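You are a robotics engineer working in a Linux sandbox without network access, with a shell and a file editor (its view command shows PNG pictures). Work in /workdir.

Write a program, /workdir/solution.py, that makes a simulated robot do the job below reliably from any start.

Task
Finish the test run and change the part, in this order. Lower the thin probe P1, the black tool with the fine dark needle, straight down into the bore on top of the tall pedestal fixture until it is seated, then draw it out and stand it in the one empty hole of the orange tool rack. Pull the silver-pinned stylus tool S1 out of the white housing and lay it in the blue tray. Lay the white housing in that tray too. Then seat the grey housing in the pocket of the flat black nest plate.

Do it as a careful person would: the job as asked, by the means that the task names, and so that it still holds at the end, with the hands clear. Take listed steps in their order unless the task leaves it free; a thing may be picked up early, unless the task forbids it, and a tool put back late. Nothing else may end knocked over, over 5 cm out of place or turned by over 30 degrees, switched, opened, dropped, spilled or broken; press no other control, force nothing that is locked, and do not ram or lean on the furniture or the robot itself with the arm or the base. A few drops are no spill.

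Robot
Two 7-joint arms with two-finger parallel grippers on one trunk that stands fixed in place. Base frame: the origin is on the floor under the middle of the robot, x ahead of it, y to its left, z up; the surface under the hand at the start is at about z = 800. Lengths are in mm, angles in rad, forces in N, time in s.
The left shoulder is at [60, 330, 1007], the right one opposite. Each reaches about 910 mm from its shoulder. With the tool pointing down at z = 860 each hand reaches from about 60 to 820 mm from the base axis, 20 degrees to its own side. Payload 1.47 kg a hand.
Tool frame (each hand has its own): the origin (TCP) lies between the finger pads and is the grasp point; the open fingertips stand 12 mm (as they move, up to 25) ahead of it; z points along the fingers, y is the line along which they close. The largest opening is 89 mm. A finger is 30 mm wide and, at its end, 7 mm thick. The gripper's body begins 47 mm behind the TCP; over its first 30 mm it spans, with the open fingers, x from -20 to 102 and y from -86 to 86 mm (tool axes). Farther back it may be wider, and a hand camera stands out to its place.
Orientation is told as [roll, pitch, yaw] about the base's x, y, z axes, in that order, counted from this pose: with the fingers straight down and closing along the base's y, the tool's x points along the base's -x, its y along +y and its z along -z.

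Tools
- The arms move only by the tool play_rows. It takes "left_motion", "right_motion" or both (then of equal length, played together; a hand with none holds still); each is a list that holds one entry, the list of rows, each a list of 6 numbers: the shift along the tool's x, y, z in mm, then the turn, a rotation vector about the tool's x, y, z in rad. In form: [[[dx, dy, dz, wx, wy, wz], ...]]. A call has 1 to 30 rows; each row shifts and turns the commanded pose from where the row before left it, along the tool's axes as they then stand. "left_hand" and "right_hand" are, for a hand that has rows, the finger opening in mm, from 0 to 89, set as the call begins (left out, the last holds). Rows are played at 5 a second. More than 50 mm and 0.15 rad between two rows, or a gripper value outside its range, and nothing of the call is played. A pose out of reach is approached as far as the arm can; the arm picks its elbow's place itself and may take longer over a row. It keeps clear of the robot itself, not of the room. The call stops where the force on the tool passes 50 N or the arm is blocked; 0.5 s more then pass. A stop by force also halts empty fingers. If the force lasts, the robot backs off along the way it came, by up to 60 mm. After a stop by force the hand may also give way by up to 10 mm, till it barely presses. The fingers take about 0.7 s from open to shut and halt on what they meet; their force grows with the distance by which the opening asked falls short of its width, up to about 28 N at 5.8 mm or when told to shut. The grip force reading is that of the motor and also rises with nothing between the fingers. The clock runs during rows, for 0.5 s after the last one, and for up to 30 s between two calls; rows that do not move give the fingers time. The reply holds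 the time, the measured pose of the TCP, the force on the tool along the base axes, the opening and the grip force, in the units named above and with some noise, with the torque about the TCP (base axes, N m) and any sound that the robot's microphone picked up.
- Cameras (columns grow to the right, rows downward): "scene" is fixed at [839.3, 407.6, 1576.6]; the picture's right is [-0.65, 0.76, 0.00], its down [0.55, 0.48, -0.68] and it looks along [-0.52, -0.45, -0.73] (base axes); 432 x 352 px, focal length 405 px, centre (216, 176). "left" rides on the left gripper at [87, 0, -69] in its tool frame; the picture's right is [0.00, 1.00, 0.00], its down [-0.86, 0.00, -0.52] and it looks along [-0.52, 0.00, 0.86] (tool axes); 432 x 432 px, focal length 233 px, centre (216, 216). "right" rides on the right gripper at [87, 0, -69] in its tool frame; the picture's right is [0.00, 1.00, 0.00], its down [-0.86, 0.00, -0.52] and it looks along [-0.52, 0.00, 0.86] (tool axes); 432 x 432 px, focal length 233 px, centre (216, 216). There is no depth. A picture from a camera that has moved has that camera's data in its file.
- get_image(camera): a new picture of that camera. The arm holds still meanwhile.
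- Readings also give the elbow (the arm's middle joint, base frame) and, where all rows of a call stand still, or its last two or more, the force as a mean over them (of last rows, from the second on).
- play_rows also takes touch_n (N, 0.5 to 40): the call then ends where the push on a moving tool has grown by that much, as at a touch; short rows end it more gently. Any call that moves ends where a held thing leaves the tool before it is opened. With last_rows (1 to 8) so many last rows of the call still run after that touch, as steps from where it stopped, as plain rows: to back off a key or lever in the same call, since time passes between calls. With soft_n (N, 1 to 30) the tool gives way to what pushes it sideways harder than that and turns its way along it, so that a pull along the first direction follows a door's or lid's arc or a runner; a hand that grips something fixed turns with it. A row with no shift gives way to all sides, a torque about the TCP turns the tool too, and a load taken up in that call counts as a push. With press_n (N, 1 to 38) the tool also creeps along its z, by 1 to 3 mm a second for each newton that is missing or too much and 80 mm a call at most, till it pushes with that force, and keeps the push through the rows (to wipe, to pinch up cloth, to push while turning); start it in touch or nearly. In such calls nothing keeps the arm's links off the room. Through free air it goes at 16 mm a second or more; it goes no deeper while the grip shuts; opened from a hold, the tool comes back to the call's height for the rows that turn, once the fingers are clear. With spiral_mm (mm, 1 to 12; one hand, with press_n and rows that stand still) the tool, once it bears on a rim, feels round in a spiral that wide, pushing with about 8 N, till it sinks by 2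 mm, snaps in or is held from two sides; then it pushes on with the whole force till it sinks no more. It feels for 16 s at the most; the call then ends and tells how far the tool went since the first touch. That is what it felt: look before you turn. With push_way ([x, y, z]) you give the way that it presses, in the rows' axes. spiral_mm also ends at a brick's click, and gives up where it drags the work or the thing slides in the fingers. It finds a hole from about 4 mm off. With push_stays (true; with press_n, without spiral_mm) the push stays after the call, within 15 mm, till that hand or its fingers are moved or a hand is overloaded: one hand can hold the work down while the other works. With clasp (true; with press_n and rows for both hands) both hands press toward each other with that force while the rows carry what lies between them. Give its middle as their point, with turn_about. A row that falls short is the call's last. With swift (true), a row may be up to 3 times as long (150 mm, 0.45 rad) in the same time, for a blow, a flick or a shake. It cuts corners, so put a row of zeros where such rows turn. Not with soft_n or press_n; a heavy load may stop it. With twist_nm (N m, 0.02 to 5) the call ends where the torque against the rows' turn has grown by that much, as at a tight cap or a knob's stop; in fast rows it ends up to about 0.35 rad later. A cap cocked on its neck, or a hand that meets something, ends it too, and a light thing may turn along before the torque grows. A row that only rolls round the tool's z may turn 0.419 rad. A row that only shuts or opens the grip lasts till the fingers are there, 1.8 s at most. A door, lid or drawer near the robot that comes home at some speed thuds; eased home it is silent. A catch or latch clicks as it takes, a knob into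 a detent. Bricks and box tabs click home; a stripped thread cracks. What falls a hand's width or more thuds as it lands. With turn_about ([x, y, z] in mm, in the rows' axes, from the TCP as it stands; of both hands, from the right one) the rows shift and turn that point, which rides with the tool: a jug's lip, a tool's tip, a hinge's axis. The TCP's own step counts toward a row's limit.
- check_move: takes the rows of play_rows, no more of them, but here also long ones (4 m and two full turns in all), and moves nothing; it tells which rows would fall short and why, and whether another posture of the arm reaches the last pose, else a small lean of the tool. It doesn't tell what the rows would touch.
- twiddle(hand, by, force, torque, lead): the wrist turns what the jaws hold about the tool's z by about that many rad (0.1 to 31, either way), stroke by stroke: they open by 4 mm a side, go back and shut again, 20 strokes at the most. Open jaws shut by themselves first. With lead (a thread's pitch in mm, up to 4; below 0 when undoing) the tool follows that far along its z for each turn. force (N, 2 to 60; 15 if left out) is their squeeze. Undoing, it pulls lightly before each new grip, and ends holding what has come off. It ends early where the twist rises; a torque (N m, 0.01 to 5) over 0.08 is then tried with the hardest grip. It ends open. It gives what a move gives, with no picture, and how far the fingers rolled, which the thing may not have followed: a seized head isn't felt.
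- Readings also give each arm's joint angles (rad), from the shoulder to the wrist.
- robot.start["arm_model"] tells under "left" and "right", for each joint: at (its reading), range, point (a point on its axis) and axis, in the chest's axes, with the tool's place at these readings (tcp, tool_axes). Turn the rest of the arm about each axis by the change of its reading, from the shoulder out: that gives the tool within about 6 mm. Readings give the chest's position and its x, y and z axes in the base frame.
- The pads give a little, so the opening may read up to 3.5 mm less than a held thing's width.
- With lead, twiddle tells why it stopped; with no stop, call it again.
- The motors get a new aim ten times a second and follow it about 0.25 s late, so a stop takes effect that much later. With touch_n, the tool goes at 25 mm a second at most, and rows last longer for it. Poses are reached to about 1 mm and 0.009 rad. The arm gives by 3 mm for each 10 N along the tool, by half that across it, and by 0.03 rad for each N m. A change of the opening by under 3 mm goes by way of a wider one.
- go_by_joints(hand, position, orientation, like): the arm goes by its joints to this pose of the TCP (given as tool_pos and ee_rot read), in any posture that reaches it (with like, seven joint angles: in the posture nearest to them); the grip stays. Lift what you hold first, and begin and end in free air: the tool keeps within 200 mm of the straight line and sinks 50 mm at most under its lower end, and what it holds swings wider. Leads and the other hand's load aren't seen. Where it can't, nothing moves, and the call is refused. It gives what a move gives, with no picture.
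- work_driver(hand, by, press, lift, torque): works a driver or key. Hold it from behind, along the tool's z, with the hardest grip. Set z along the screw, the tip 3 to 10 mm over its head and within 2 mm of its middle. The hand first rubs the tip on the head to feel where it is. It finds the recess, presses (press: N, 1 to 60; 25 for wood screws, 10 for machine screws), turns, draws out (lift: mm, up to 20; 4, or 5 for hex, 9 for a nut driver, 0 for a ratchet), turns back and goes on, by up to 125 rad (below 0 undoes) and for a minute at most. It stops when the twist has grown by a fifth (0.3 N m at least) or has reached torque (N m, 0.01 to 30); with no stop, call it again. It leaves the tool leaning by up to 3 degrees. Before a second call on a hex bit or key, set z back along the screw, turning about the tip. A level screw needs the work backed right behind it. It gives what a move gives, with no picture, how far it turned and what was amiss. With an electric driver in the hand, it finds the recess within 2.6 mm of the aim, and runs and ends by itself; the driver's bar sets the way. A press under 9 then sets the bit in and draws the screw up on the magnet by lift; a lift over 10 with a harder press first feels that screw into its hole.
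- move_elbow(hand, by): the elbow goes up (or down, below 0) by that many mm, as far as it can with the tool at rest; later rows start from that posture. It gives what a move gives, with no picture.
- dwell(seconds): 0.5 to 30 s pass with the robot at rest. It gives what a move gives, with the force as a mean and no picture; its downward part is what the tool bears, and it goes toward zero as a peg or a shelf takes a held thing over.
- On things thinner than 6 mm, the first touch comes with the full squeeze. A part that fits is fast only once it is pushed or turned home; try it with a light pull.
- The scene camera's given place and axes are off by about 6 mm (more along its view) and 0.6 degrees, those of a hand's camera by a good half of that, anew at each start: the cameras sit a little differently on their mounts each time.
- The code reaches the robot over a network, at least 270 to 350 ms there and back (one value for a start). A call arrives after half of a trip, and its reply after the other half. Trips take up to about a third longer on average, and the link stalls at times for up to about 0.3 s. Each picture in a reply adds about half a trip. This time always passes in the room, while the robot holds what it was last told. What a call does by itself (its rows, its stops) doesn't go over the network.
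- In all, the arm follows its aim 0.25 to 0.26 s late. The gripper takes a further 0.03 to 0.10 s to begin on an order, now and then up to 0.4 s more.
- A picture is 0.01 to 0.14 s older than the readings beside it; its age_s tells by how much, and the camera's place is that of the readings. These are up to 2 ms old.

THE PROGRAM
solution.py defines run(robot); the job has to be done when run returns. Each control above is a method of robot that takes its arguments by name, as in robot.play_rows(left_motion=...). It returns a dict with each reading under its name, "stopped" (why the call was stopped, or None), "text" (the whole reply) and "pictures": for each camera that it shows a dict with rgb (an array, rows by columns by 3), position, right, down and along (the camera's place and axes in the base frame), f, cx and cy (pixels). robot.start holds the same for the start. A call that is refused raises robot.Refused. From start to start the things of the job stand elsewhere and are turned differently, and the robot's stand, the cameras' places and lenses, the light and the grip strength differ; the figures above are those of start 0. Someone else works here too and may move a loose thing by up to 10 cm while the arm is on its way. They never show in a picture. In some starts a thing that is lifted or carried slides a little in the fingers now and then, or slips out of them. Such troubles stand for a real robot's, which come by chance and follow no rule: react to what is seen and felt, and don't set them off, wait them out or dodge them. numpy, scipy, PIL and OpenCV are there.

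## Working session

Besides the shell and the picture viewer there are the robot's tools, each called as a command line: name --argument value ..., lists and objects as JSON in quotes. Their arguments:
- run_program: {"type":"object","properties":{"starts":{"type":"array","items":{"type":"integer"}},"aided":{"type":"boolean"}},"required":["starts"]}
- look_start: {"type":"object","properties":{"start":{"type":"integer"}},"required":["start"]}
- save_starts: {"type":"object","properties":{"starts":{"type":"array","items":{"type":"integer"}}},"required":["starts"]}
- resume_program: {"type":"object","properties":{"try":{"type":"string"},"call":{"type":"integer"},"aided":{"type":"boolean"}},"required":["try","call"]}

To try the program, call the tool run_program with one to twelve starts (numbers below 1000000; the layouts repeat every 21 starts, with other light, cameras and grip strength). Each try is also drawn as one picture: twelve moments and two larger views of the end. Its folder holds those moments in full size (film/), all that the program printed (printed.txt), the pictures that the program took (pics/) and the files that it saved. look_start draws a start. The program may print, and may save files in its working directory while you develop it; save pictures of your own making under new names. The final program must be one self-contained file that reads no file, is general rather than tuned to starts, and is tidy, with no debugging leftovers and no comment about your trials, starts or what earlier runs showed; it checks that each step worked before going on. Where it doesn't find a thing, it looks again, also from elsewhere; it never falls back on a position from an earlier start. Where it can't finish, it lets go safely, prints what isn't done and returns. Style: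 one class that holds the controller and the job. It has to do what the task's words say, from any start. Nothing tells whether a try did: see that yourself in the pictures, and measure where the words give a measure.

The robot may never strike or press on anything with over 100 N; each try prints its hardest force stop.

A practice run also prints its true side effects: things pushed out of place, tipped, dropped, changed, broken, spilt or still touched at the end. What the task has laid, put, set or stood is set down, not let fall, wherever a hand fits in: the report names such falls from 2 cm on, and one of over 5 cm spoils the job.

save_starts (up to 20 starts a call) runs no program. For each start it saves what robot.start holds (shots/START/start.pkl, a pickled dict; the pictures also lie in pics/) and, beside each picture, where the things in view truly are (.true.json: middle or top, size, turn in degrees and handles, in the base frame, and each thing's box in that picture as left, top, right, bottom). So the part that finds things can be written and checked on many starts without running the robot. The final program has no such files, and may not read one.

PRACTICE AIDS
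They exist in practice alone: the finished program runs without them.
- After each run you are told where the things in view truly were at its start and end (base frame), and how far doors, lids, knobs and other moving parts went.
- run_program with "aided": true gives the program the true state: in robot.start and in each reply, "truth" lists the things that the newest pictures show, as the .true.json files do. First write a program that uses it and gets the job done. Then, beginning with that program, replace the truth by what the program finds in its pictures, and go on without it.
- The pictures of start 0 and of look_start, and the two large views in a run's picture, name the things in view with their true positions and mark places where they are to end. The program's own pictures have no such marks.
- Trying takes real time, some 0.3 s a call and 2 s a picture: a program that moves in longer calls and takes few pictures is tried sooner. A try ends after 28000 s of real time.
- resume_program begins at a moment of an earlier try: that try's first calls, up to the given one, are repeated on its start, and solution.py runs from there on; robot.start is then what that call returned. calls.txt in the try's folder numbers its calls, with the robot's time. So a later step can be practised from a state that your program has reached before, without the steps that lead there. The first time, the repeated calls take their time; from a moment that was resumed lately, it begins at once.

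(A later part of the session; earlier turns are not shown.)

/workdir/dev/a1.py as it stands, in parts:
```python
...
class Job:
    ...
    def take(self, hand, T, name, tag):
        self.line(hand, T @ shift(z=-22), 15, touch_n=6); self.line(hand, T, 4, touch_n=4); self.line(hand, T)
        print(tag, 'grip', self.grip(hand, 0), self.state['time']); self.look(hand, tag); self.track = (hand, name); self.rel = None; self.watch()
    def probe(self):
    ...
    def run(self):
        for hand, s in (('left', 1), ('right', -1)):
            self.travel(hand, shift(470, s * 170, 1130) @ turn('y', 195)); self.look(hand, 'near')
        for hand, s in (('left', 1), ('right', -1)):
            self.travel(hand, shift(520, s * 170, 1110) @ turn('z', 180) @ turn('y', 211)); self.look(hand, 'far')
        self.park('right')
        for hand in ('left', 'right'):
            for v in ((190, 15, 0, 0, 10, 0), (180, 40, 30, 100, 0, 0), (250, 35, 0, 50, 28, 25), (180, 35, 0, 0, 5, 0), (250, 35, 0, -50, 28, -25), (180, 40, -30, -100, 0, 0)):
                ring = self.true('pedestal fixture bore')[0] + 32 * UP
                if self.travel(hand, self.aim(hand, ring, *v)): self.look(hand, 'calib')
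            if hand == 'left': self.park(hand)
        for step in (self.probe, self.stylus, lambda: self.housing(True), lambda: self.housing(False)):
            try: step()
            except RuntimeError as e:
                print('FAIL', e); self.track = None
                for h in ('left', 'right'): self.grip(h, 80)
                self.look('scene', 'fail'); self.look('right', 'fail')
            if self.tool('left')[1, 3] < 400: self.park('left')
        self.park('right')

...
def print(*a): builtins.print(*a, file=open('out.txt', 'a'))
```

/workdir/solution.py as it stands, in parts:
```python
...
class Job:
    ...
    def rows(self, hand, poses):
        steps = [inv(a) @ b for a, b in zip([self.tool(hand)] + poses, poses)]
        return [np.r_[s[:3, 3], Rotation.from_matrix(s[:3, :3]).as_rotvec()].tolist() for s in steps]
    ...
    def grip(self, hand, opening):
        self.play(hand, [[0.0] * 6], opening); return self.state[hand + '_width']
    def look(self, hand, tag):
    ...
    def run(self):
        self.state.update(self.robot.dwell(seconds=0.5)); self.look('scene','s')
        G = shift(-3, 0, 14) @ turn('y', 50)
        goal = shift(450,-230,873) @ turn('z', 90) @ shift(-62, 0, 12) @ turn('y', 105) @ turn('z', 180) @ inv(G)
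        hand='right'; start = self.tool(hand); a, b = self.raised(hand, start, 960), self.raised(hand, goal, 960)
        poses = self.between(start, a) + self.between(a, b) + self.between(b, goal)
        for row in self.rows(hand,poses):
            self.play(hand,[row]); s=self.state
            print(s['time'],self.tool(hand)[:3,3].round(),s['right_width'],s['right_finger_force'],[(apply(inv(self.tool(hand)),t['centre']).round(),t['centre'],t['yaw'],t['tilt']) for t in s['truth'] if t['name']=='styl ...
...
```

resume_program --try "runs/012_start19" --call 126 --aided true

```text
start 19: the program ran to its end; ended at 246 s after 25 calls; force stops 0; side effects: none; picture: runs/013_start19/film.png
truly, at the start (base frame, mm): thin probe tool middle [647.0, -33.0, 810.0], turned -164.0 degrees; pedestal fixture bore top [697.0, 41.0, 850.0], turned -90.0 degrees; left tool rack hole top [450.0, 204.0, 804.0], turned -90.0 degrees; stylus tool middle [739.0, -144.0, 843.0], turned -84.0 degrees; blue parts tray top [450.0, -230.0, 803.0], turned -90.0 degrees; reader housing middle [734.0, -128.0, 814.0], turned -90.0 degrees; reader housing middle [255.0, -213.0, 807.0], turned -158.0 degrees; nest plate pocket top [734.0, -128.0, 807.0], turned -90.0 degrees; stylus tool middle [450.0, 96.0, 838.0], turned -90.0 degrees; thick probe tool middle [450.0, 149.0, 837.0], turned -90.0 degrees; tool rack middle [450.0, 150.0, 820.0], turned -90.0 degrees; parts tray middle [450.0, -230.0, 807.0], turned -90.0 degrees; pedestal fixture middle [697.0, 41.0, 841.0], turned -90.0 degrees; key tool middle [750.0, 244.0, 850.0], turned -90.0 degrees
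truly, at the end (base frame, mm): thin probe tool middle [451.0, 203.0, 837.0], turned -45.0 degrees; pedestal fixture bore top [697.0, 41.0, 850.0], turned -90.0 degrees; left tool rack hole top [451.0, 204.0, 804.0], turned -90.0 degrees; stylus tool middle [494.0, -130.0, 810.0], turned 147.0 degrees; blue parts tray top [435.0, -227.0, 803.0], turned -80.0 degrees; reader housing middle [734.0, -128.0, 814.0], turned -90.0 degrees; reader housing middle [255.0, -213.0, 807.0], turned -158.0 degrees; nest plate pocket top [734.0, -128.0, 807.0], turned -90.0 degrees; parts tray middle [435.0, -227.0, 807.0], turned -80.0 degrees; nest plate middle [734.0, -128.0, 805.0], turned -90.0 degrees; thick probe tool middle [450.0, 149.0, 837.0], turned -90.0 degrees; tool rack middle [450.0, 150.0, 820.0], turned -90.0 degrees; stylus tool middle [450.0, 96.0, 838.0], turned -90.0 degrees; pedestal fixture middle [697.0, 41.0, 841.0], turned -90.0 degrees
truly, parts that move: tester power key slides from 0 (shut) to 2 (open) mm: -0 at the start, -0 to -0 on the way, -0 at the end
```

```bash
cd /workdir; cat runs/013*/out.txt | cut -c1-220
```

```text
220.2 [ 728. -149.  930.] 39.2 27.9 [(array([16.,  0., 29.]), [740.0, -147.0, 899.0], -84.0, 0)]
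221.4 [ 728. -147.  963.] 39.2 28.1 [(array([16.,  0., 29.]), [740.0, -146.0, 932.0], -84.0, 0)]
223.2 [ 714. -154.  961.] 39.2 28.6 [(array([16., -0., 29.]), [724.0, -151.0, 930.0], -87.0, 6)]
224.9 [ 699. -162.  961.] 39.2 27.8 [(array([16., -0., 29.]), [708.0, -157.0, 929.0], -90.0, 11)]
226.1 [ 683. -171.  961.] 39.2 27.6 [(array([15.,  0., 29.]), [691.0, -164.0, 930.0], -94.0, 17)]
227.9 [ 669. -179.  961.] 39.2 27.6 [(array([16.,  0., 29.]), [675.0, -170.0, 930.0], -98.0, 22)]
229.1 [ 655. -187.  960.] 28.0 0.0 [(array([135., -76.,  40.]), [558.0, -198.0, 834.0], -117.0, 123)]
  text 230.1 ['heard: thud']
  stop 230.1 stopped in row 1 (right hand): the held thing left the tool; the commanded pose is now the
230.1 [ 655. -188.  961.] 0.1 20.7 [(array([223., -36.,  32.]), [494.0, -130.0, 810.0], 147.0, 90)]
231.2 [ 642. -196.  960.] 0.1 20.8 [(array([210., -45.,  52.]), [494.0, -130.0, 810.0], 147.0, 90)]
232.3 [ 626. -204.  960.] 0.1 20.9 [(array([193., -53.,  71.]), [494.0, -130.0, 810.0], 147.0, 90)]
233.4 [ 612. -215.  961.] 0.1 20.8 [(array([180., -56.,  91.]), [494.0, -130.0, 810.0], 147.0, 90)]
234.5 [ 596. -225.  960.] 0.1 20.3 [(array([165., -54., 108.]), [494.0, -130.0, 810.0], 147.0, 90)]
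235.5 [ 583. -234.  960.] 0.1 20.9 [(array([151., -54., 125.]), [494.0, -130.0, 810.0], 147.0, 90)]
236.6 [ 570. -240.  959.] 0.1 20.3 [(array([137., -53., 136.]), [494.0, -130.0, 810.0], 147.0, 90)]
237.6 [ 557. -248.  959.] 0.1 20.6 [(array([125., -48., 149.]), [494.0, -130.0, 810.0], 147.0, 90)]
238.6 [ 542. -257.  957.] 0.1 21.1 [(array([114., -38., 160.]), [494.0, -130.0, 810.0], 147.0, 90)]
239.6 [ 528. -265.  957.] 0.1 20.7 [(array([106., -28., 170.]), [494.0, -130.0, 810.0], 147.0, 90)]
240.7 [ 513. -273.  958.] 0.1 20.6 [(array([100., -15., 180.]), [494.0, -130.0, 810.0], 147.0, 90)]
241.7 [ 499. -282.  958.] 0.1 20.4 [(array([ 98.,  -3., 189.]), [494.0, -130.0, 810.0], 147.0, 90)]
242.7 [ 485. -291.  958.] 0.1 20.9 [(array([ 99.,  12., 195.]), [494.0, -130.0, 810.0], 147.0, 90)]
243.8 [ 471. -300.  957.] 0.1 20.8 [(array([103.,  25., 199.]), [494.0, -130.0, 810.0], 147.0, 90)]
244.8 [ 471. -302.  927.] 0.1 20.5 [(array([115.,  27., 172.]), [494.0, -130.0, 810.0], 147.0, 90)]
245.8 [ 472. -304.  896.] 0.1 20.7 [(array([129.,  28., 145.]), [494.0, -130.0, 810.0], 147.0, 90)]
```

```bash
cd /workdir; python3 - <<'E'
s=open('solution.py').read()
s=s.replace("self.look('scene','s')\n","self.look('scene','s'); self.grip('right',37.5)\n")
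s=s.replace("for row in self.rows(hand,poses):","for row in self.rows(hand,poses)[:12]:")
open('solution.py','w').write(s)
E
```

```text
(no output)
```

resume_program --try "runs/012_start19" --call 126 --aided true

```text
start 19: the program ran to its end; ended at 234 s after 15 calls; force stops 0; side effects: stylus is still touched; picture: runs/014_start19/film.png
truly, at the start (base frame, mm): thin probe tool middle [647.0, -33.0, 810.0], turned -164.0 degrees; pedestal fixture bore top [697.0, 41.0, 850.0], turned -90.0 degrees; left tool rack hole top [450.0, 204.0, 804.0], turned -90.0 degrees; stylus tool middle [739.0, -144.0, 843.0], turned -84.0 degrees; blue parts tray top [450.0, -230.0, 803.0], turned -90.0 degrees; reader housing middle [734.0, -128.0, 814.0], turned -90.0 degrees; reader housing middle [255.0, -213.0, 807.0], turned -158.0 degrees; nest plate pocket top [734.0, -128.0, 807.0], turned -90.0 degrees; stylus tool middle [450.0, 96.0, 838.0], turned -90.0 degrees; thick probe tool middle [450.0, 149.0, 837.0], turned -90.0 degrees; tool rack middle [450.0, 150.0, 820.0], turned -90.0 degrees; parts tray middle [450.0, -230.0, 807.0], turned -90.0 degrees; pedestal fixture middle [697.0, 41.0, 841.0], turned -90.0 degrees; key tool middle [750.0, 244.0, 850.0], turned -90.0 degrees
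truly, at the end (base frame, mm): thin probe tool middle [451.0, 203.0, 837.0], turned -45.0 degrees; pedestal fixture bore top [697.0, 41.0, 850.0], turned -90.0 degrees; left tool rack hole top [451.0, 204.0, 804.0], turned -90.0 degrees; stylus tool middle [580.0, -210.0, 935.0], turned -133.0 degrees; blue parts tray top [450.0, -230.0, 803.0], turned -90.0 degrees; reader housing middle [734.0, -128.0, 814.0], turned -90.0 degrees; reader housing middle [255.0, -213.0, 807.0], turned -158.0 degrees; nest plate pocket top [734.0, -128.0, 807.0], turned -90.0 degrees; parts tray middle [450.0, -230.0, 807.0], turned -90.0 degrees; nest plate middle [734.0, -128.0, 805.0], turned -90.0 degrees; pedestal fixture middle [697.0, 41.0, 841.0], turned -90.0 degrees; stylus tool middle [450.0, 96.0, 838.0], turned -90.0 degrees; thick probe tool middle [450.0, 149.0, 837.0], turned -90.0 degrees; check weight middle [310.0, 710.0, 835.0], turned -90.0 degrees; tool rack middle [450.0, 150.0, 820.0], turned -90.0 degrees; weight tray middle [310.0, 770.0, 807.0], turned -90.0 degrees
```

```bash
cd /workdir; cat runs/014*/out.txt | cut -c1-220
```

```text
221.1 [ 727. -147.  929.] 39.2 4.6 [(array([16.,  1., 29.]), [739.0, -145.0, 898.0], -84.0, 0)]
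222.4 [ 728. -146.  961.] 39.2 5.7 [(array([15., -0., 29.]), [740.0, -145.0, 931.0], -84.0, 0)]
223.6 [ 714. -156.  960.] 39.2 4.9 [(array([17.,  0., 29.]), [724.0, -152.0, 928.0], -87.0, 6)]
224.7 [ 698. -164.  961.] 39.2 4.7 [(array([16.,  0., 29.]), [707.0, -159.0, 930.0], -90.0, 12)]
225.9 [ 683. -171.  961.] 39.2 4.7 [(array([16.,  0., 29.]), [691.0, -164.0, 929.0], -94.0, 17)]
226.9 [ 669. -178.  960.] 39.2 4.8 [(array([16.,  0., 29.]), [675.0, -169.0, 929.0], -98.0, 22)]
228.1 [ 654. -187.  961.] 39.2 5.5 [(array([15.,  0., 29.]), [659.0, -176.0, 930.0], -103.0, 27)]
229.3 [ 640. -195.  961.] 39.2 4.3 [(array([16.,  0., 29.]), [644.0, -182.0, 931.0], -108.0, 32)]
230.4 [ 625. -202.  960.] 39.2 5.2 [(array([16.,  0., 29.]), [627.0, -188.0, 931.0], -114.0, 37)]
231.5 [ 609. -211.  962.] 39.2 5.1 [(array([16.,  0., 29.]), [611.0, -195.0, 933.0], -121.0, 42)]
232.5 [ 594. -221.  961.] 39.2 4.9 [(array([16.,  0., 28.]), [595.0, -203.0, 934.0], -127.0, 46)]
233.6 [ 579. -228.  961.] 39.2 5.3 [(array([15., -0., 29.]), [580.0, -210.0, 934.0], -133.0, 50)]
```

```bash
cd /workdir; python3 - <<'E'
s=open('dev/a1.py').read()
s=s.replace("self.grip(hand, 0), self.state['time'])","self.grip(hand, {'p': 38.6, 's': 36.7}.get(tag[0], 0)), self.state[hand + '_finger_force'], self.state['time'])")
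s=s.replace("> 1.9:","> 2.8:")
s=s.replace("for h in ('left', 'right'): self.grip(h, 80)","for h in ('left', 'right'): self.grip(h, 80)\n                self.look('scene', 'fail'); print([(t['name'], t['centre'], t['tilt']) for t in self.state['truth'] if t['name'][:4] in ('thin', 'styl', 'read')])")
open('dev/a1.py','w').write(s)
E
cp dev/a1.py solution.py
```

```text
(no output)
```

run_program --starts '[19,0,3,6,7,8,10,13,17,20]' --aided true

```text
start 19: the program ran to its end; ended at 208 s after 135 calls; force stops 0; side effects: none; picture: runs/015_start19/film.png
truly, at the start (base frame, mm): thin probe tool middle [647.0, -33.0, 810.0], turned -164.0 degrees; pedestal fixture bore top [697.0, 41.0, 850.0], turned -90.0 degrees; left tool rack hole top [450.0, 204.0, 804.0], turned -90.0 degrees; stylus tool middle [739.0, -144.0, 843.0], turned -84.0 degrees; blue parts tray top [450.0, -230.0, 803.0], turned -90.0 degrees; reader housing middle [734.0, -128.0, 814.0], turned -90.0 degrees; reader housing middle [255.0, -213.0, 807.0], turned -158.0 degrees; nest plate pocket top [734.0, -128.0, 807.0], turned -90.0 degrees; stylus tool middle [450.0, 96.0, 838.0], turned -90.0 degrees; thick probe tool middle [450.0, 149.0, 837.0], turned -90.0 degrees; tool rack middle [450.0, 150.0, 820.0], turned -90.0 degrees; parts tray middle [450.0, -230.0, 807.0], turned -90.0 degrees; pedestal fixture middle [697.0, 41.0, 841.0], turned -90.0 degrees; key tool middle [750.0, 244.0, 850.0], turned -90.0 degrees
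truly, at the end (base frame, mm): thin probe tool middle [617.0, 35.0, 810.0], turned -158.0 degrees; pedestal fixture bore top [697.0, 41.0, 850.0], turned -90.0 degrees; left tool rack hole top [450.0, 204.0, 804.0], turned -90.0 degrees; stylus tool middle [448.0, -269.0, 814.0], turned 178.0 degrees; blue parts tray top [449.0, -230.0, 803.0], turned -90.0 degrees; reader housing middle [451.0, -196.0, 811.0], turned -90.0 degrees; reader housing middle [733.0, -129.0, 814.0], turned -91.0 degrees; nest plate pocket top [733.0, -129.0, 807.0], turned -91.0 degrees; memory card middle [318.0, -640.0, 820.0], turned -90.0 degrees; memory card middle [290.0, -640.0, 820.0], turned -90.0 degrees; memory card middle [262.0, -640.0, 820.0], turned -90.0 degrees; card stand middle [290.0, -640.0, 807.0], turned -90.0 degrees; parts tray middle [449.0, -230.0, 807.0], turned -90.0 degrees; thick probe tool middle [450.0, 149.0, 837.0], turned -90.0 degrees; tool rack middle [450.0, 150.0, 820.0], turned -90.0 degrees; stylus tool middle [450.0, 96.0, 838.0], turned -90.0 degrees
truly, parts that move: slotted core turns from 0 (shut) to 90 (open) degrees: 0 at the start, 0 to 0 on the way, 0 at the end

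start 0: the program ran to its end; ended at 209 s after 135 calls; force stops 0; side effects: none; picture: runs/015_start0/film.png
truly, at the start (base frame, mm): thin probe tool middle [597.0, 17.0, 810.0], turned -164.0 degrees; pedestal fixture bore top [647.0, 91.0, 850.0], turned -90.0 degrees; left tool rack hole top [400.0, 254.0, 804.0], turned -90.0 degrees; stylus tool middle [689.0, -94.0, 843.0], turned -84.0 degrees; blue parts tray top [400.0, -180.0, 803.0], turned -90.0 degrees; reader housing middle [684.0, -78.0, 814.0], turned -90.0 degrees; reader housing middle [299.0, 135.0, 807.0], turned 172.0 degrees; nest plate pocket top [684.0, -78.0, 807.0], turned -90.0 degrees; stylus tool middle [400.0, 146.0, 838.0], turned -90.0 degrees; thick probe tool middle [400.0, 199.0, 837.0], turned -90.0 degrees; tool rack middle [400.0, 200.0, 820.0], turned -90.0 degrees; parts tray middle [400.0, -180.0, 807.0], turned -90.0 degrees; pedestal fixture middle [647.0, 91.0, 841.0], turned -90.0 degrees; nest plate middle [684.0, -78.0, 805.0], turned -90.0 degrees; key tool middle [700.0, 294.0, 850.0], turned -90.0 degrees
truly, at the end (base frame, mm): thin probe tool middle [611.0, 53.0, 810.0], turned -179.0 degrees; pedestal fixture bore top [647.0, 91.0, 850.0], turned -90.0 degrees; left tool rack hole top [400.0, 254.0, 804.0], turned -90.0 degrees; stylus tool middle [401.0, -224.0, 814.0], turned 179.0 degrees; blue parts tray top [400.0, -180.0, 803.0], turned -90.0 degrees; reader housing middle [400.0, -146.0, 811.0], turned -90.0 degrees; reader housing middle [299.0, 131.0, 807.0], turned -179.0 degrees; nest plate pocket top [683.0, -78.0, 807.0], turned -90.0 degrees; memory card middle [268.0, -590.0, 820.0], turned -90.0 degrees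; memory card middle [240.0, -590.0, 820.0], turned -90.0 degrees; thick probe tool middle [400.0, 199.0, 837.0], turned -90.0 degrees; memory card middle [212.0, -590.0, 820.0], turned -90.0 degrees; card stand middle [240.0, -590.0, 807.0], turned -90.0 degrees; tool rack middle [400.0, 200.0, 820.0], turned -90.0 degrees; stylus tool middle [400.0, 146.0, 838.0], turned -90.0 degrees; first block dowel pin middle [290.0, -700.0, 825.0], slid to 0.0 (shut 0.0, open 12.0)
truly, parts that move: slotted core turns from 0 (shut) to 90 (open) degrees: 0 at the start, 0 to 0 on the way, 0 at the end; first block dowel pin slides from 0 (shut) to 12 (open) mm: 0 at the start, 0 to 0 on the way, 0 at the end

start 3: the program ran to its end; ended at 311 s after 182 calls; force stops 0; side effects: none; picture: runs/015_start3/film.png
truly, at the start (base frame, mm): thin probe tool middle [647.0, 17.0, 810.0], turned -164.0 degrees; pedestal fixture bore top [697.0, 91.0, 850.0], turned -90.0 degrees; left tool rack hole top [450.0, 254.0, 804.0], turned -90.0 degrees; stylus tool middle [739.0, -94.0, 843.0], turned -84.0 degrees; blue parts tray top [450.0, -180.0, 803.0], turned -90.0 degrees; reader housing middle [734.0, -78.0, 814.0], turned -90.0 degrees; reader housing middle [352.0, -53.0, 807.0], turned -114.0 degrees; nest plate pocket top [734.0, -78.0, 807.0], turned -90.0 degrees; stylus tool middle [450.0, 146.0, 838.0], turned -90.0 degrees; thick probe tool middle [450.0, 199.0, 837.0], turned -90.0 degrees; parts tray middle [450.0, -180.0, 807.0], turned -90.0 degrees; tool rack middle [450.0, 200.0, 820.0], turned -90.0 degrees
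truly, at the end (base frame, mm): thin probe tool middle [450.0, 254.0, 837.0], turned -45.0 degrees; pedestal fixture bore top [696.0, 90.0, 850.0], turned -90.0 degrees; left tool rack hole top [450.0, 255.0, 804.0], turned -90.0 degrees; stylus tool middle [450.0, -223.0, 814.0], turned -180.0 degrees; blue parts tray top [450.0, -180.0, 803.0], turned -90.0 degrees; reader housing middle [448.0, -147.0, 811.0], turned -90.0 degrees; reader housing middle [733.0, -80.0, 817.0], turned 90.0 degrees; nest plate pocket top [734.0, -78.0, 807.0], turned -90.0 degrees; memory card middle [318.0, -590.0, 820.0], turned -90.0 degrees; memory card middle [290.0, -590.0, 820.0], turned -90.0 degrees; memory card middle [262.0, -590.0, 820.0], turned -90.0 degrees; card stand middle [290.0, -590.0, 807.0], turned -90.0 degrees; thick probe tool middle [450.0, 200.0, 837.0], turned -90.0 degrees; first block dowel pin middle [340.0, -700.0, 825.0], slid to 0.0 (shut 0.0, open 12.0); tool rack middle [450.0, 201.0, 820.0], turned -90.0 degrees; dowel block middle [340.0, -700.0, 812.0], turned -86.0 degrees
truly, parts that move: slotted core turns from 0 (shut) to 90 (open) degrees: 0 at the start, 0 to 0 on the way, 0 at the end; first block dowel pin slides from 0 (shut) to 12 (open) mm: 0 at the start, 0 to 0 on the way, 0 at the end

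start 6: the program ran to its end; ended at 188 s after 126 calls; force stops 0; side effects: none; picture: runs/015_start6/film.png
truly, at the start (base frame, mm): thin probe tool middle [597.0, 17.0, 810.0], turned -164.0 degrees; pedestal fixture bore top [647.0, 91.0, 850.0], turned -90.0 degrees; left tool rack hole top [400.0, 254.0, 804.0], turned -90.0 degrees; stylus tool middle [689.0, -94.0, 843.0], turned -84.0 degrees; blue parts tray top [400.0, -180.0, 803.0], turned -90.0 degrees; reader housing middle [684.0, -77.0, 814.0], turned -90.0 degrees; reader housing middle [265.0, 218.0, 807.0], turned 46.0 degrees; nest plate pocket top [684.0, -77.0, 807.0], turned -90.0 degrees; thick probe tool middle [400.0, 199.0, 837.0], turned -90.0 degrees; stylus tool middle [400.0, 146.0, 838.0], turned -90.0 degrees; tool rack middle [400.0, 200.0, 820.0], turned -90.0 degrees; key tool middle [700.0, 294.0, 850.0], turned -90.0 degrees; pedestal fixture middle [647.0, 91.0, 841.0], turned -90.0 degrees; rotary fixture middle [700.0, 284.0, 820.0], turned -90.0 degrees; parts tray middle [400.0, -180.0, 807.0], turned -90.0 degrees
truly, at the end (base frame, mm): thin probe tool middle [696.0, 18.0, 810.0], turned -171.0 degrees; pedestal fixture bore top [647.0, 91.0, 850.0], turned -90.0 degrees; left tool rack hole top [400.0, 254.0, 804.0], turned -90.0 degrees; stylus tool middle [709.0, -91.0, 844.0], turned -75.0 degrees; blue parts tray top [400.0, -180.0, 803.0], turned -90.0 degrees; reader housing middle [700.0, -77.0, 814.0], turned -84.0 degrees; reader housing middle [685.0, -75.0, 829.0], turned -90.0 degrees; nest plate pocket top [699.0, -77.0, 807.0], turned -84.0 degrees; memory card middle [268.0, -590.0, 820.0], turned -90.0 degrees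; memory card middle [240.0, -590.0, 820.0], turned -90.0 degrees; thick probe tool middle [400.0, 199.0, 837.0], turned -90.0 degrees; memory card middle [212.0, -590.0, 820.0], turned -90.0 degrees; card stand middle [240.0, -590.0, 807.0], turned -90.0 degrees; tool rack middle [400.0, 200.0, 820.0], turned -90.0 degrees; stylus tool middle [400.0, 146.0, 838.0], turned -90.0 degrees; parts tray middle [400.0, -180.0, 807.0], turned -90.0 degrees
truly, parts that move: slotted core turns from 0 (shut) to 90 (open) degrees: 0 at the start, 0 to 0 on the way, 0 at the end

start 7: the program ran to its end; ended at 175 s after 117 calls; force stops 0; side effects: none; picture: runs/015_start7/film.png
truly, at the start (base frame, mm): thin probe tool middle [597.0, -33.0, 810.0], turned -164.0 degrees; pedestal fixture bore top [647.0, 41.0, 850.0], turned -90.0 degrees; left tool rack hole top [400.0, 204.0, 804.0], turned -90.0 degrees; stylus tool middle [689.0, -144.0, 843.0], turned -84.0 degrees; blue parts tray top [400.0, -230.0, 803.0], turned -90.0 degrees; reader housing middle [684.0, -128.0, 814.0], turned -90.0 degrees; reader housing middle [219.0, 82.0, 807.0], turned 7.0 degrees; nest plate pocket top [684.0, -128.0, 807.0], turned -90.0 degrees; stylus tool middle [400.0, 96.0, 838.0], turned -90.0 degrees; thick probe tool middle [400.0, 149.0, 837.0], turned -90.0 degrees; tool rack middle [400.0, 150.0, 820.0], turned -90.0 degrees; parts tray middle [400.0, -230.0, 807.0], turned -90.0 degrees; pedestal fixture middle [647.0, 41.0, 841.0], turned -90.0 degrees
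truly, at the end (base frame, mm): thin probe tool middle [597.0, -33.0, 810.0], turned -164.0 degrees; pedestal fixture bore top [647.0, 41.0, 850.0], turned -90.0 degrees; left tool rack hole top [400.0, 204.0, 804.0], turned -90.0 degrees; stylus tool middle [403.0, -271.0, 814.0], turned 173.0 degrees; blue parts tray top [400.0, -230.0, 803.0], turned -90.0 degrees; reader housing middle [684.0, -127.0, 814.0], turned -90.0 degrees; reader housing middle [220.0, 83.0, 807.0], turned 2.0 degrees; nest plate pocket top [684.0, -127.0, 807.0], turned -90.0 degrees; memory card middle [268.0, -640.0, 820.0], turned -90.0 degrees; parts tray middle [400.0, -230.0, 807.0], turned -90.0 degrees; memory card middle [240.0, -640.0, 820.0], turned -90.0 degrees; memory card middle [212.0, -640.0, 820.0], turned -90.0 degrees; card stand middle [240.0, -640.0, 807.0], turned -90.0 degrees; thick probe tool middle [400.0, 149.0, 837.0], turned -90.0 degrees; tool rack middle [400.0, 150.0, 820.0], turned -90.0 degrees; stylus tool middle [400.0, 96.0, 838.0], turned -90.0 degrees
truly, parts that move: slotted core turns from 0 (shut) to 90 (open) degrees: 0 at the start, 0 to 0 on the way, 0 at the end

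start 8: the program ran to its end; ended at 316 s after 183 calls; force stops 0; side effects: none; picture: runs/015_start8/film.png
truly, at the start (base frame, mm): thin probe tool middle [597.0, 67.0, 810.0], turned -164.0 degrees; pedestal fixture bore top [647.0, 141.0, 850.0], turned -90.0 degrees; left tool rack hole top [400.0, 304.0, 804.0], turned -90.0 degrees; stylus tool middle [689.0, -44.0, 843.0], turned -84.0 degrees; blue parts tray top [400.0, -130.0, 803.0], turned -90.0 degrees; reader housing middle [684.0, -28.0, 814.0], turned -90.0 degrees; reader housing middle [421.0, 61.0, 807.0], turned -154.0 degrees; nest plate pocket top [684.0, -28.0, 807.0], turned -90.0 degrees; stylus tool middle [400.0, 196.0, 838.0], turned -90.0 degrees; thick probe tool middle [400.0, 249.0, 837.0], turned -90.0 degrees; tool rack middle [400.0, 250.0, 820.0], turned -90.0 degrees; pedestal fixture middle [647.0, 141.0, 841.0], turned -90.0 degrees; parts tray middle [400.0, -130.0, 807.0], turned -90.0 degrees; key tool middle [700.0, 344.0, 850.0], turned -90.0 degrees; rotary fixture middle [700.0, 334.0, 820.0], turned -90.0 degrees; nest plate middle [684.0, -28.0, 805.0], turned -90.0 degrees
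truly, at the end (base frame, mm): thin probe tool middle [401.0, 304.0, 837.0], turned -45.0 degrees; pedestal fixture bore top [644.0, 136.0, 850.0], turned -90.0 degrees; left tool rack hole top [401.0, 304.0, 804.0], turned -90.0 degrees; stylus tool middle [401.0, -174.0, 814.0], turned 179.0 degrees; blue parts tray top [400.0, -130.0, 803.0], turned -90.0 degrees; reader housing middle [399.0, -94.0, 811.0], turned -90.0 degrees; reader housing middle [686.0, -28.0, 815.0], turned 90.0 degrees; nest plate pocket top [684.0, -28.0, 807.0], turned -90.0 degrees; thick probe tool middle [401.0, 249.0, 837.0], turned -90.0 degrees; memory card middle [268.0, -540.0, 820.0], turned -90.0 degrees; memory card middle [240.0, -540.0, 820.0], turned -90.0 degrees; memory card middle [212.0, -540.0, 820.0], turned -90.0 degrees; card stand middle [240.0, -540.0, 807.0], turned -90.0 degrees; tool rack middle [401.0, 250.0, 820.0], turned -90.0 degrees; stylus tool middle [400.0, 196.0, 838.0], turned -90.0 degrees; first block dowel pin middle [290.0, -650.0, 825.0], slid to 0.0 (shut 0.0, open 12.0)
truly, parts that move: slotted core turns from 0 (shut) to 90 (open) degrees: 0 at the start, 0 to 0 on the way, 0 at the end; first block dowel pin slides from 0 (shut) to 12 (open) mm: 0 at the start, 0 to 0 on the way, 0 at the end

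start 10: the program ran to its end; ended at 148 s after 103 calls; force stops 0; side effects: none; picture: runs/015_start10/film.png
truly, at the start (base frame, mm): thin probe tool middle [597.0, 17.0, 810.0], turned -164.0 degrees; pedestal fixture bore top [647.0, 91.0, 850.0], turned -90.0 degrees; left tool rack hole top [400.0, 254.0, 804.0], turned -90.0 degrees; stylus tool middle [689.0, -94.0, 843.0], turned -84.0 degrees; blue parts tray top [400.0, -180.0, 803.0], turned -90.0 degrees; reader housing middle [684.0, -78.0, 814.0], turned -90.0 degrees; reader housing middle [408.0, 48.0, 807.0], turned -83.0 degrees; nest plate pocket top [684.0, -78.0, 807.0], turned -90.0 degrees; stylus tool middle [400.0, 146.0, 838.0], turned -90.0 degrees; thick probe tool middle [400.0, 199.0, 837.0], turned -90.0 degrees; tool rack middle [400.0, 200.0, 820.0], turned -90.0 degrees; parts tray middle [400.0, -180.0, 807.0], turned -90.0 degrees; pedestal fixture middle [647.0, 91.0, 841.0], turned -90.0 degrees; key tool middle [700.0, 294.0, 850.0], turned -90.0 degrees
truly, at the end (base frame, mm): thin probe tool middle [597.0, 17.0, 810.0], turned -164.0 degrees; pedestal fixture bore top [647.0, 91.0, 850.0], turned -90.0 degrees; left tool rack hole top [400.0, 254.0, 804.0], turned -90.0 degrees; stylus tool middle [402.0, -224.0, 814.0], turned 178.0 degrees; blue parts tray top [400.0, -180.0, 803.0], turned -90.0 degrees; reader housing middle [685.0, -77.0, 814.0], turned -90.0 degrees; reader housing middle [408.0, 48.0, 807.0], turned -83.0 degrees; nest plate pocket top [684.0, -78.0, 807.0], turned -90.0 degrees; memory card middle [268.0, -590.0, 820.0], turned -90.0 degrees; memory card middle [240.0, -590.0, 820.0], turned -90.0 degrees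; thick probe tool middle [400.0, 199.0, 837.0], turned -90.0 degrees; memory card middle [212.0, -590.0, 820.0], turned -90.0 degrees; card stand middle [240.0, -590.0, 807.0], turned -90.0 degrees; tool rack middle [400.0, 200.0, 820.0], turned -90.0 degrees; stylus tool middle [400.0, 146.0, 838.0], turned -90.0 degrees; first block dowel pin middle [290.0, -700.0, 825.0], slid to 0.0 (shut 0.0, open 12.0)
truly, parts that move: slotted core turns from 0 (shut) to 90 (open) degrees: 0 at the start, 0 to 0 on the way, 0 at the end; first block dowel pin slides from 0 (shut) to 12 (open) mm: 0 at the start, 0 to 0 on the way, 0 at the end

start 13: the program ran to its end; ended at 216 s after 134 calls; force stops 0; side effects: none; picture: runs/015_start13/film.png
truly, at the start (base frame, mm): thin probe tool middle [597.0, 67.0, 810.0], turned -164.0 degrees; pedestal fixture bore top [647.0, 141.0, 850.0], turned -90.0 degrees; left tool rack hole top [400.0, 304.0, 804.0], turned -90.0 degrees; stylus tool middle [689.0, -44.0, 843.0], turned -84.0 degrees; blue parts tray top [400.0, -130.0, 803.0], turned -90.0 degrees; reader housing middle [684.0, -28.0, 814.0], turned -90.0 degrees; reader housing middle [374.0, 101.0, 807.0], turned -33.0 degrees; nest plate pocket top [684.0, -28.0, 807.0], turned -90.0 degrees; parts tray middle [400.0, -130.0, 807.0], turned -90.0 degrees; stylus tool middle [400.0, 196.0, 838.0], turned -90.0 degrees; thick probe tool middle [400.0, 249.0, 837.0], turned -90.0 degrees; tool rack middle [400.0, 250.0, 820.0], turned -90.0 degrees; nest plate middle [684.0, -28.0, 805.0], turned -90.0 degrees; pedestal fixture middle [647.0, 141.0, 841.0], turned -90.0 degrees
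truly, at the end (base frame, mm): thin probe tool middle [610.0, 35.0, 832.0], turned -125.0 degrees; pedestal fixture bore top [647.0, 141.0, 850.0], turned -90.0 degrees; left tool rack hole top [400.0, 304.0, 804.0], turned -90.0 degrees; stylus tool middle [717.0, -222.0, 810.0], turned 40.0 degrees; blue parts tray top [400.0, -130.0, 803.0], turned -90.0 degrees; reader housing middle [400.0, -96.0, 811.0], turned -90.0 degrees; reader housing middle [685.0, -28.0, 814.0], turned -90.0 degrees; nest plate pocket top [684.0, -28.0, 807.0], turned -90.0 degrees; thick probe tool middle [400.0, 249.0, 837.0], turned -90.0 degrees; memory card middle [268.0, -540.0, 820.0], turned -90.0 degrees; memory card middle [240.0, -540.0, 820.0], turned -90.0 degrees; memory card middle [212.0, -540.0, 820.0], turned -90.0 degrees; card stand middle [240.0, -540.0, 807.0], turned -90.0 degrees; tool rack middle [400.0, 250.0, 820.0], turned -90.0 degrees; stylus tool middle [400.0, 196.0, 838.0], turned -90.0 degrees; first block dowel pin middle [290.0, -650.0, 825.0], slid to 0.0 (shut 0.0, open 12.0)
truly, parts that move: slotted core turns from 0 (shut) to 90 (open) degrees: 0 at the start, 0 to 0 on the way, 0 at the end; first block dowel pin slides from 0 (shut) to 12 (open) mm: 0 at the start, 0 to 0 on the way, 0 at the end

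start 17: the program ran to its end; ended at 268 s after 168 calls; force stops 0; side effects: none; picture: runs/015_start17/film.png
truly, at the start (base frame, mm): thin probe tool middle [597.0, 17.0, 810.0], turned -164.0 degrees; pedestal fixture bore top [647.0, 91.0, 850.0], turned -90.0 degrees; left tool rack hole top [400.0, 254.0, 804.0], turned -90.0 degrees; stylus tool middle [689.0, -94.0, 843.0], turned -84.0 degrees; blue parts tray top [400.0, -180.0, 803.0], turned -90.0 degrees; reader housing middle [684.0, -78.0, 814.0], turned -90.0 degrees; reader housing middle [207.0, 109.0, 807.0], turned -129.0 degrees; nest plate pocket top [684.0, -78.0, 807.0], turned -90.0 degrees; stylus tool middle [400.0, 146.0, 838.0], turned -90.0 degrees; thick probe tool middle [400.0, 199.0, 837.0], turned -90.0 degrees; tool rack middle [400.0, 200.0, 820.0], turned -90.0 degrees; parts tray middle [400.0, -180.0, 807.0], turned -90.0 degrees; pedestal fixture middle [647.0, 91.0, 841.0], turned -90.0 degrees; key tool middle [700.0, 294.0, 850.0], turned -90.0 degrees; nest plate middle [684.0, -78.0, 805.0], turned -90.0 degrees
truly, at the end (base frame, mm): thin probe tool middle [397.0, 331.0, 810.0], turned 116.0 degrees; pedestal fixture bore top [647.0, 91.0, 850.0], turned -90.0 degrees; left tool rack hole top [399.0, 254.0, 804.0], turned -90.0 degrees; stylus tool middle [398.0, -225.0, 814.0], turned -179.0 degrees; blue parts tray top [400.0, -180.0, 803.0], turned -90.0 degrees; reader housing middle [400.0, -146.0, 811.0], turned -90.0 degrees; reader housing middle [200.0, 97.0, 807.0], turned -124.0 degrees; nest plate pocket top [684.0, -79.0, 807.0], turned -90.0 degrees; memory card middle [268.0, -590.0, 820.0], turned -90.0 degrees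; memory card middle [240.0, -590.0, 820.0], turned -90.0 degrees; thick probe tool middle [399.0, 199.0, 837.0], turned -90.0 degrees; memory card middle [212.0, -590.0, 820.0], turned -90.0 degrees; card stand middle [240.0, -590.0, 807.0], turned -90.0 degrees; tool rack middle [400.0, 200.0, 820.0], turned -90.0 degrees; stylus tool middle [400.0, 146.0, 838.0], turned -89.0 degrees; first block dowel pin middle [290.0, -700.0, 825.0], slid to 0.0 (shut 0.0, open 12.0)
truly, parts that move: slotted core turns from 0 (shut) to 90 (open) degrees: 0 at the start, 0 to 0 on the way, 0 at the end; first block dowel pin slides from 0 (shut) to 12 (open) mm: 0 at the start, 0 to 0 on the way, 0 at the end

start 20: the program ran to its end; ended at 169 s after 117 calls; force stops 0; side effects: none; picture: runs/015_start20/film.png
truly, at the start (base frame, mm): thin probe tool middle [597.0, -33.0, 810.0], turned -164.0 degrees; pedestal fixture bore top [647.0, 41.0, 850.0], turned -90.0 degrees; left tool rack hole top [400.0, 204.0, 804.0], turned -90.0 degrees; stylus tool middle [689.0, -144.0, 843.0], turned -84.0 degrees; blue parts tray top [400.0, -230.0, 803.0], turned -90.0 degrees; reader housing middle [684.0, -128.0, 814.0], turned -90.0 degrees; reader housing middle [428.0, -90.0, 807.0], turned -161.0 degrees; nest plate pocket top [684.0, -128.0, 807.0], turned -90.0 degrees; thick probe tool middle [400.0, 149.0, 837.0], turned -90.0 degrees; stylus tool middle [400.0, 96.0, 838.0], turned -90.0 degrees; tool rack middle [400.0, 150.0, 820.0], turned -90.0 degrees; parts tray middle [400.0, -230.0, 807.0], turned -90.0 degrees; pedestal fixture middle [647.0, 41.0, 841.0], turned -90.0 degrees; key tool middle [700.0, 244.0, 850.0],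 turned -90.0 degrees
truly, at the end (base frame, mm): thin probe tool middle [597.0, -33.0, 810.0], turned -164.0 degrees; pedestal fixture bore top [647.0, 41.0, 850.0], turned -90.0 degrees; left tool rack hole top [400.0, 204.0, 804.0], turned -90.0 degrees; stylus tool middle [401.0, -269.0, 814.0], turned -179.0 degrees; blue parts tray top [400.0, -230.0, 803.0], turned -90.0 degrees; reader housing middle [684.0, -128.0, 814.0], turned -90.0 degrees; reader housing middle [429.0, -90.0, 807.0], turned -161.0 degrees; nest plate pocket top [684.0, -128.0, 807.0], turned -90.0 degrees; memory card middle [268.0, -640.0, 820.0], turned -90.0 degrees; parts tray middle [400.0, -230.0, 807.0], turned -90.0 degrees; memory card middle [240.0, -640.0, 820.0], turned -90.0 degrees; memory card middle [212.0, -640.0, 820.0], turned -90.0 degrees; card stand middle [240.0, -640.0, 807.0], turned -90.0 degrees; thick probe tool middle [400.0, 149.0, 837.0], turned -90.0 degrees; tool rack middle [400.0, 150.0, 820.0], turned -90.0 degrees; stylus tool middle [400.0, 96.0, 838.0], turned -90.0 degrees
truly, parts that move: slotted core turns from 0 (shut) to 90 (open) degrees: 0 at the start, 0 to 0 on the way, 0 at the end
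```

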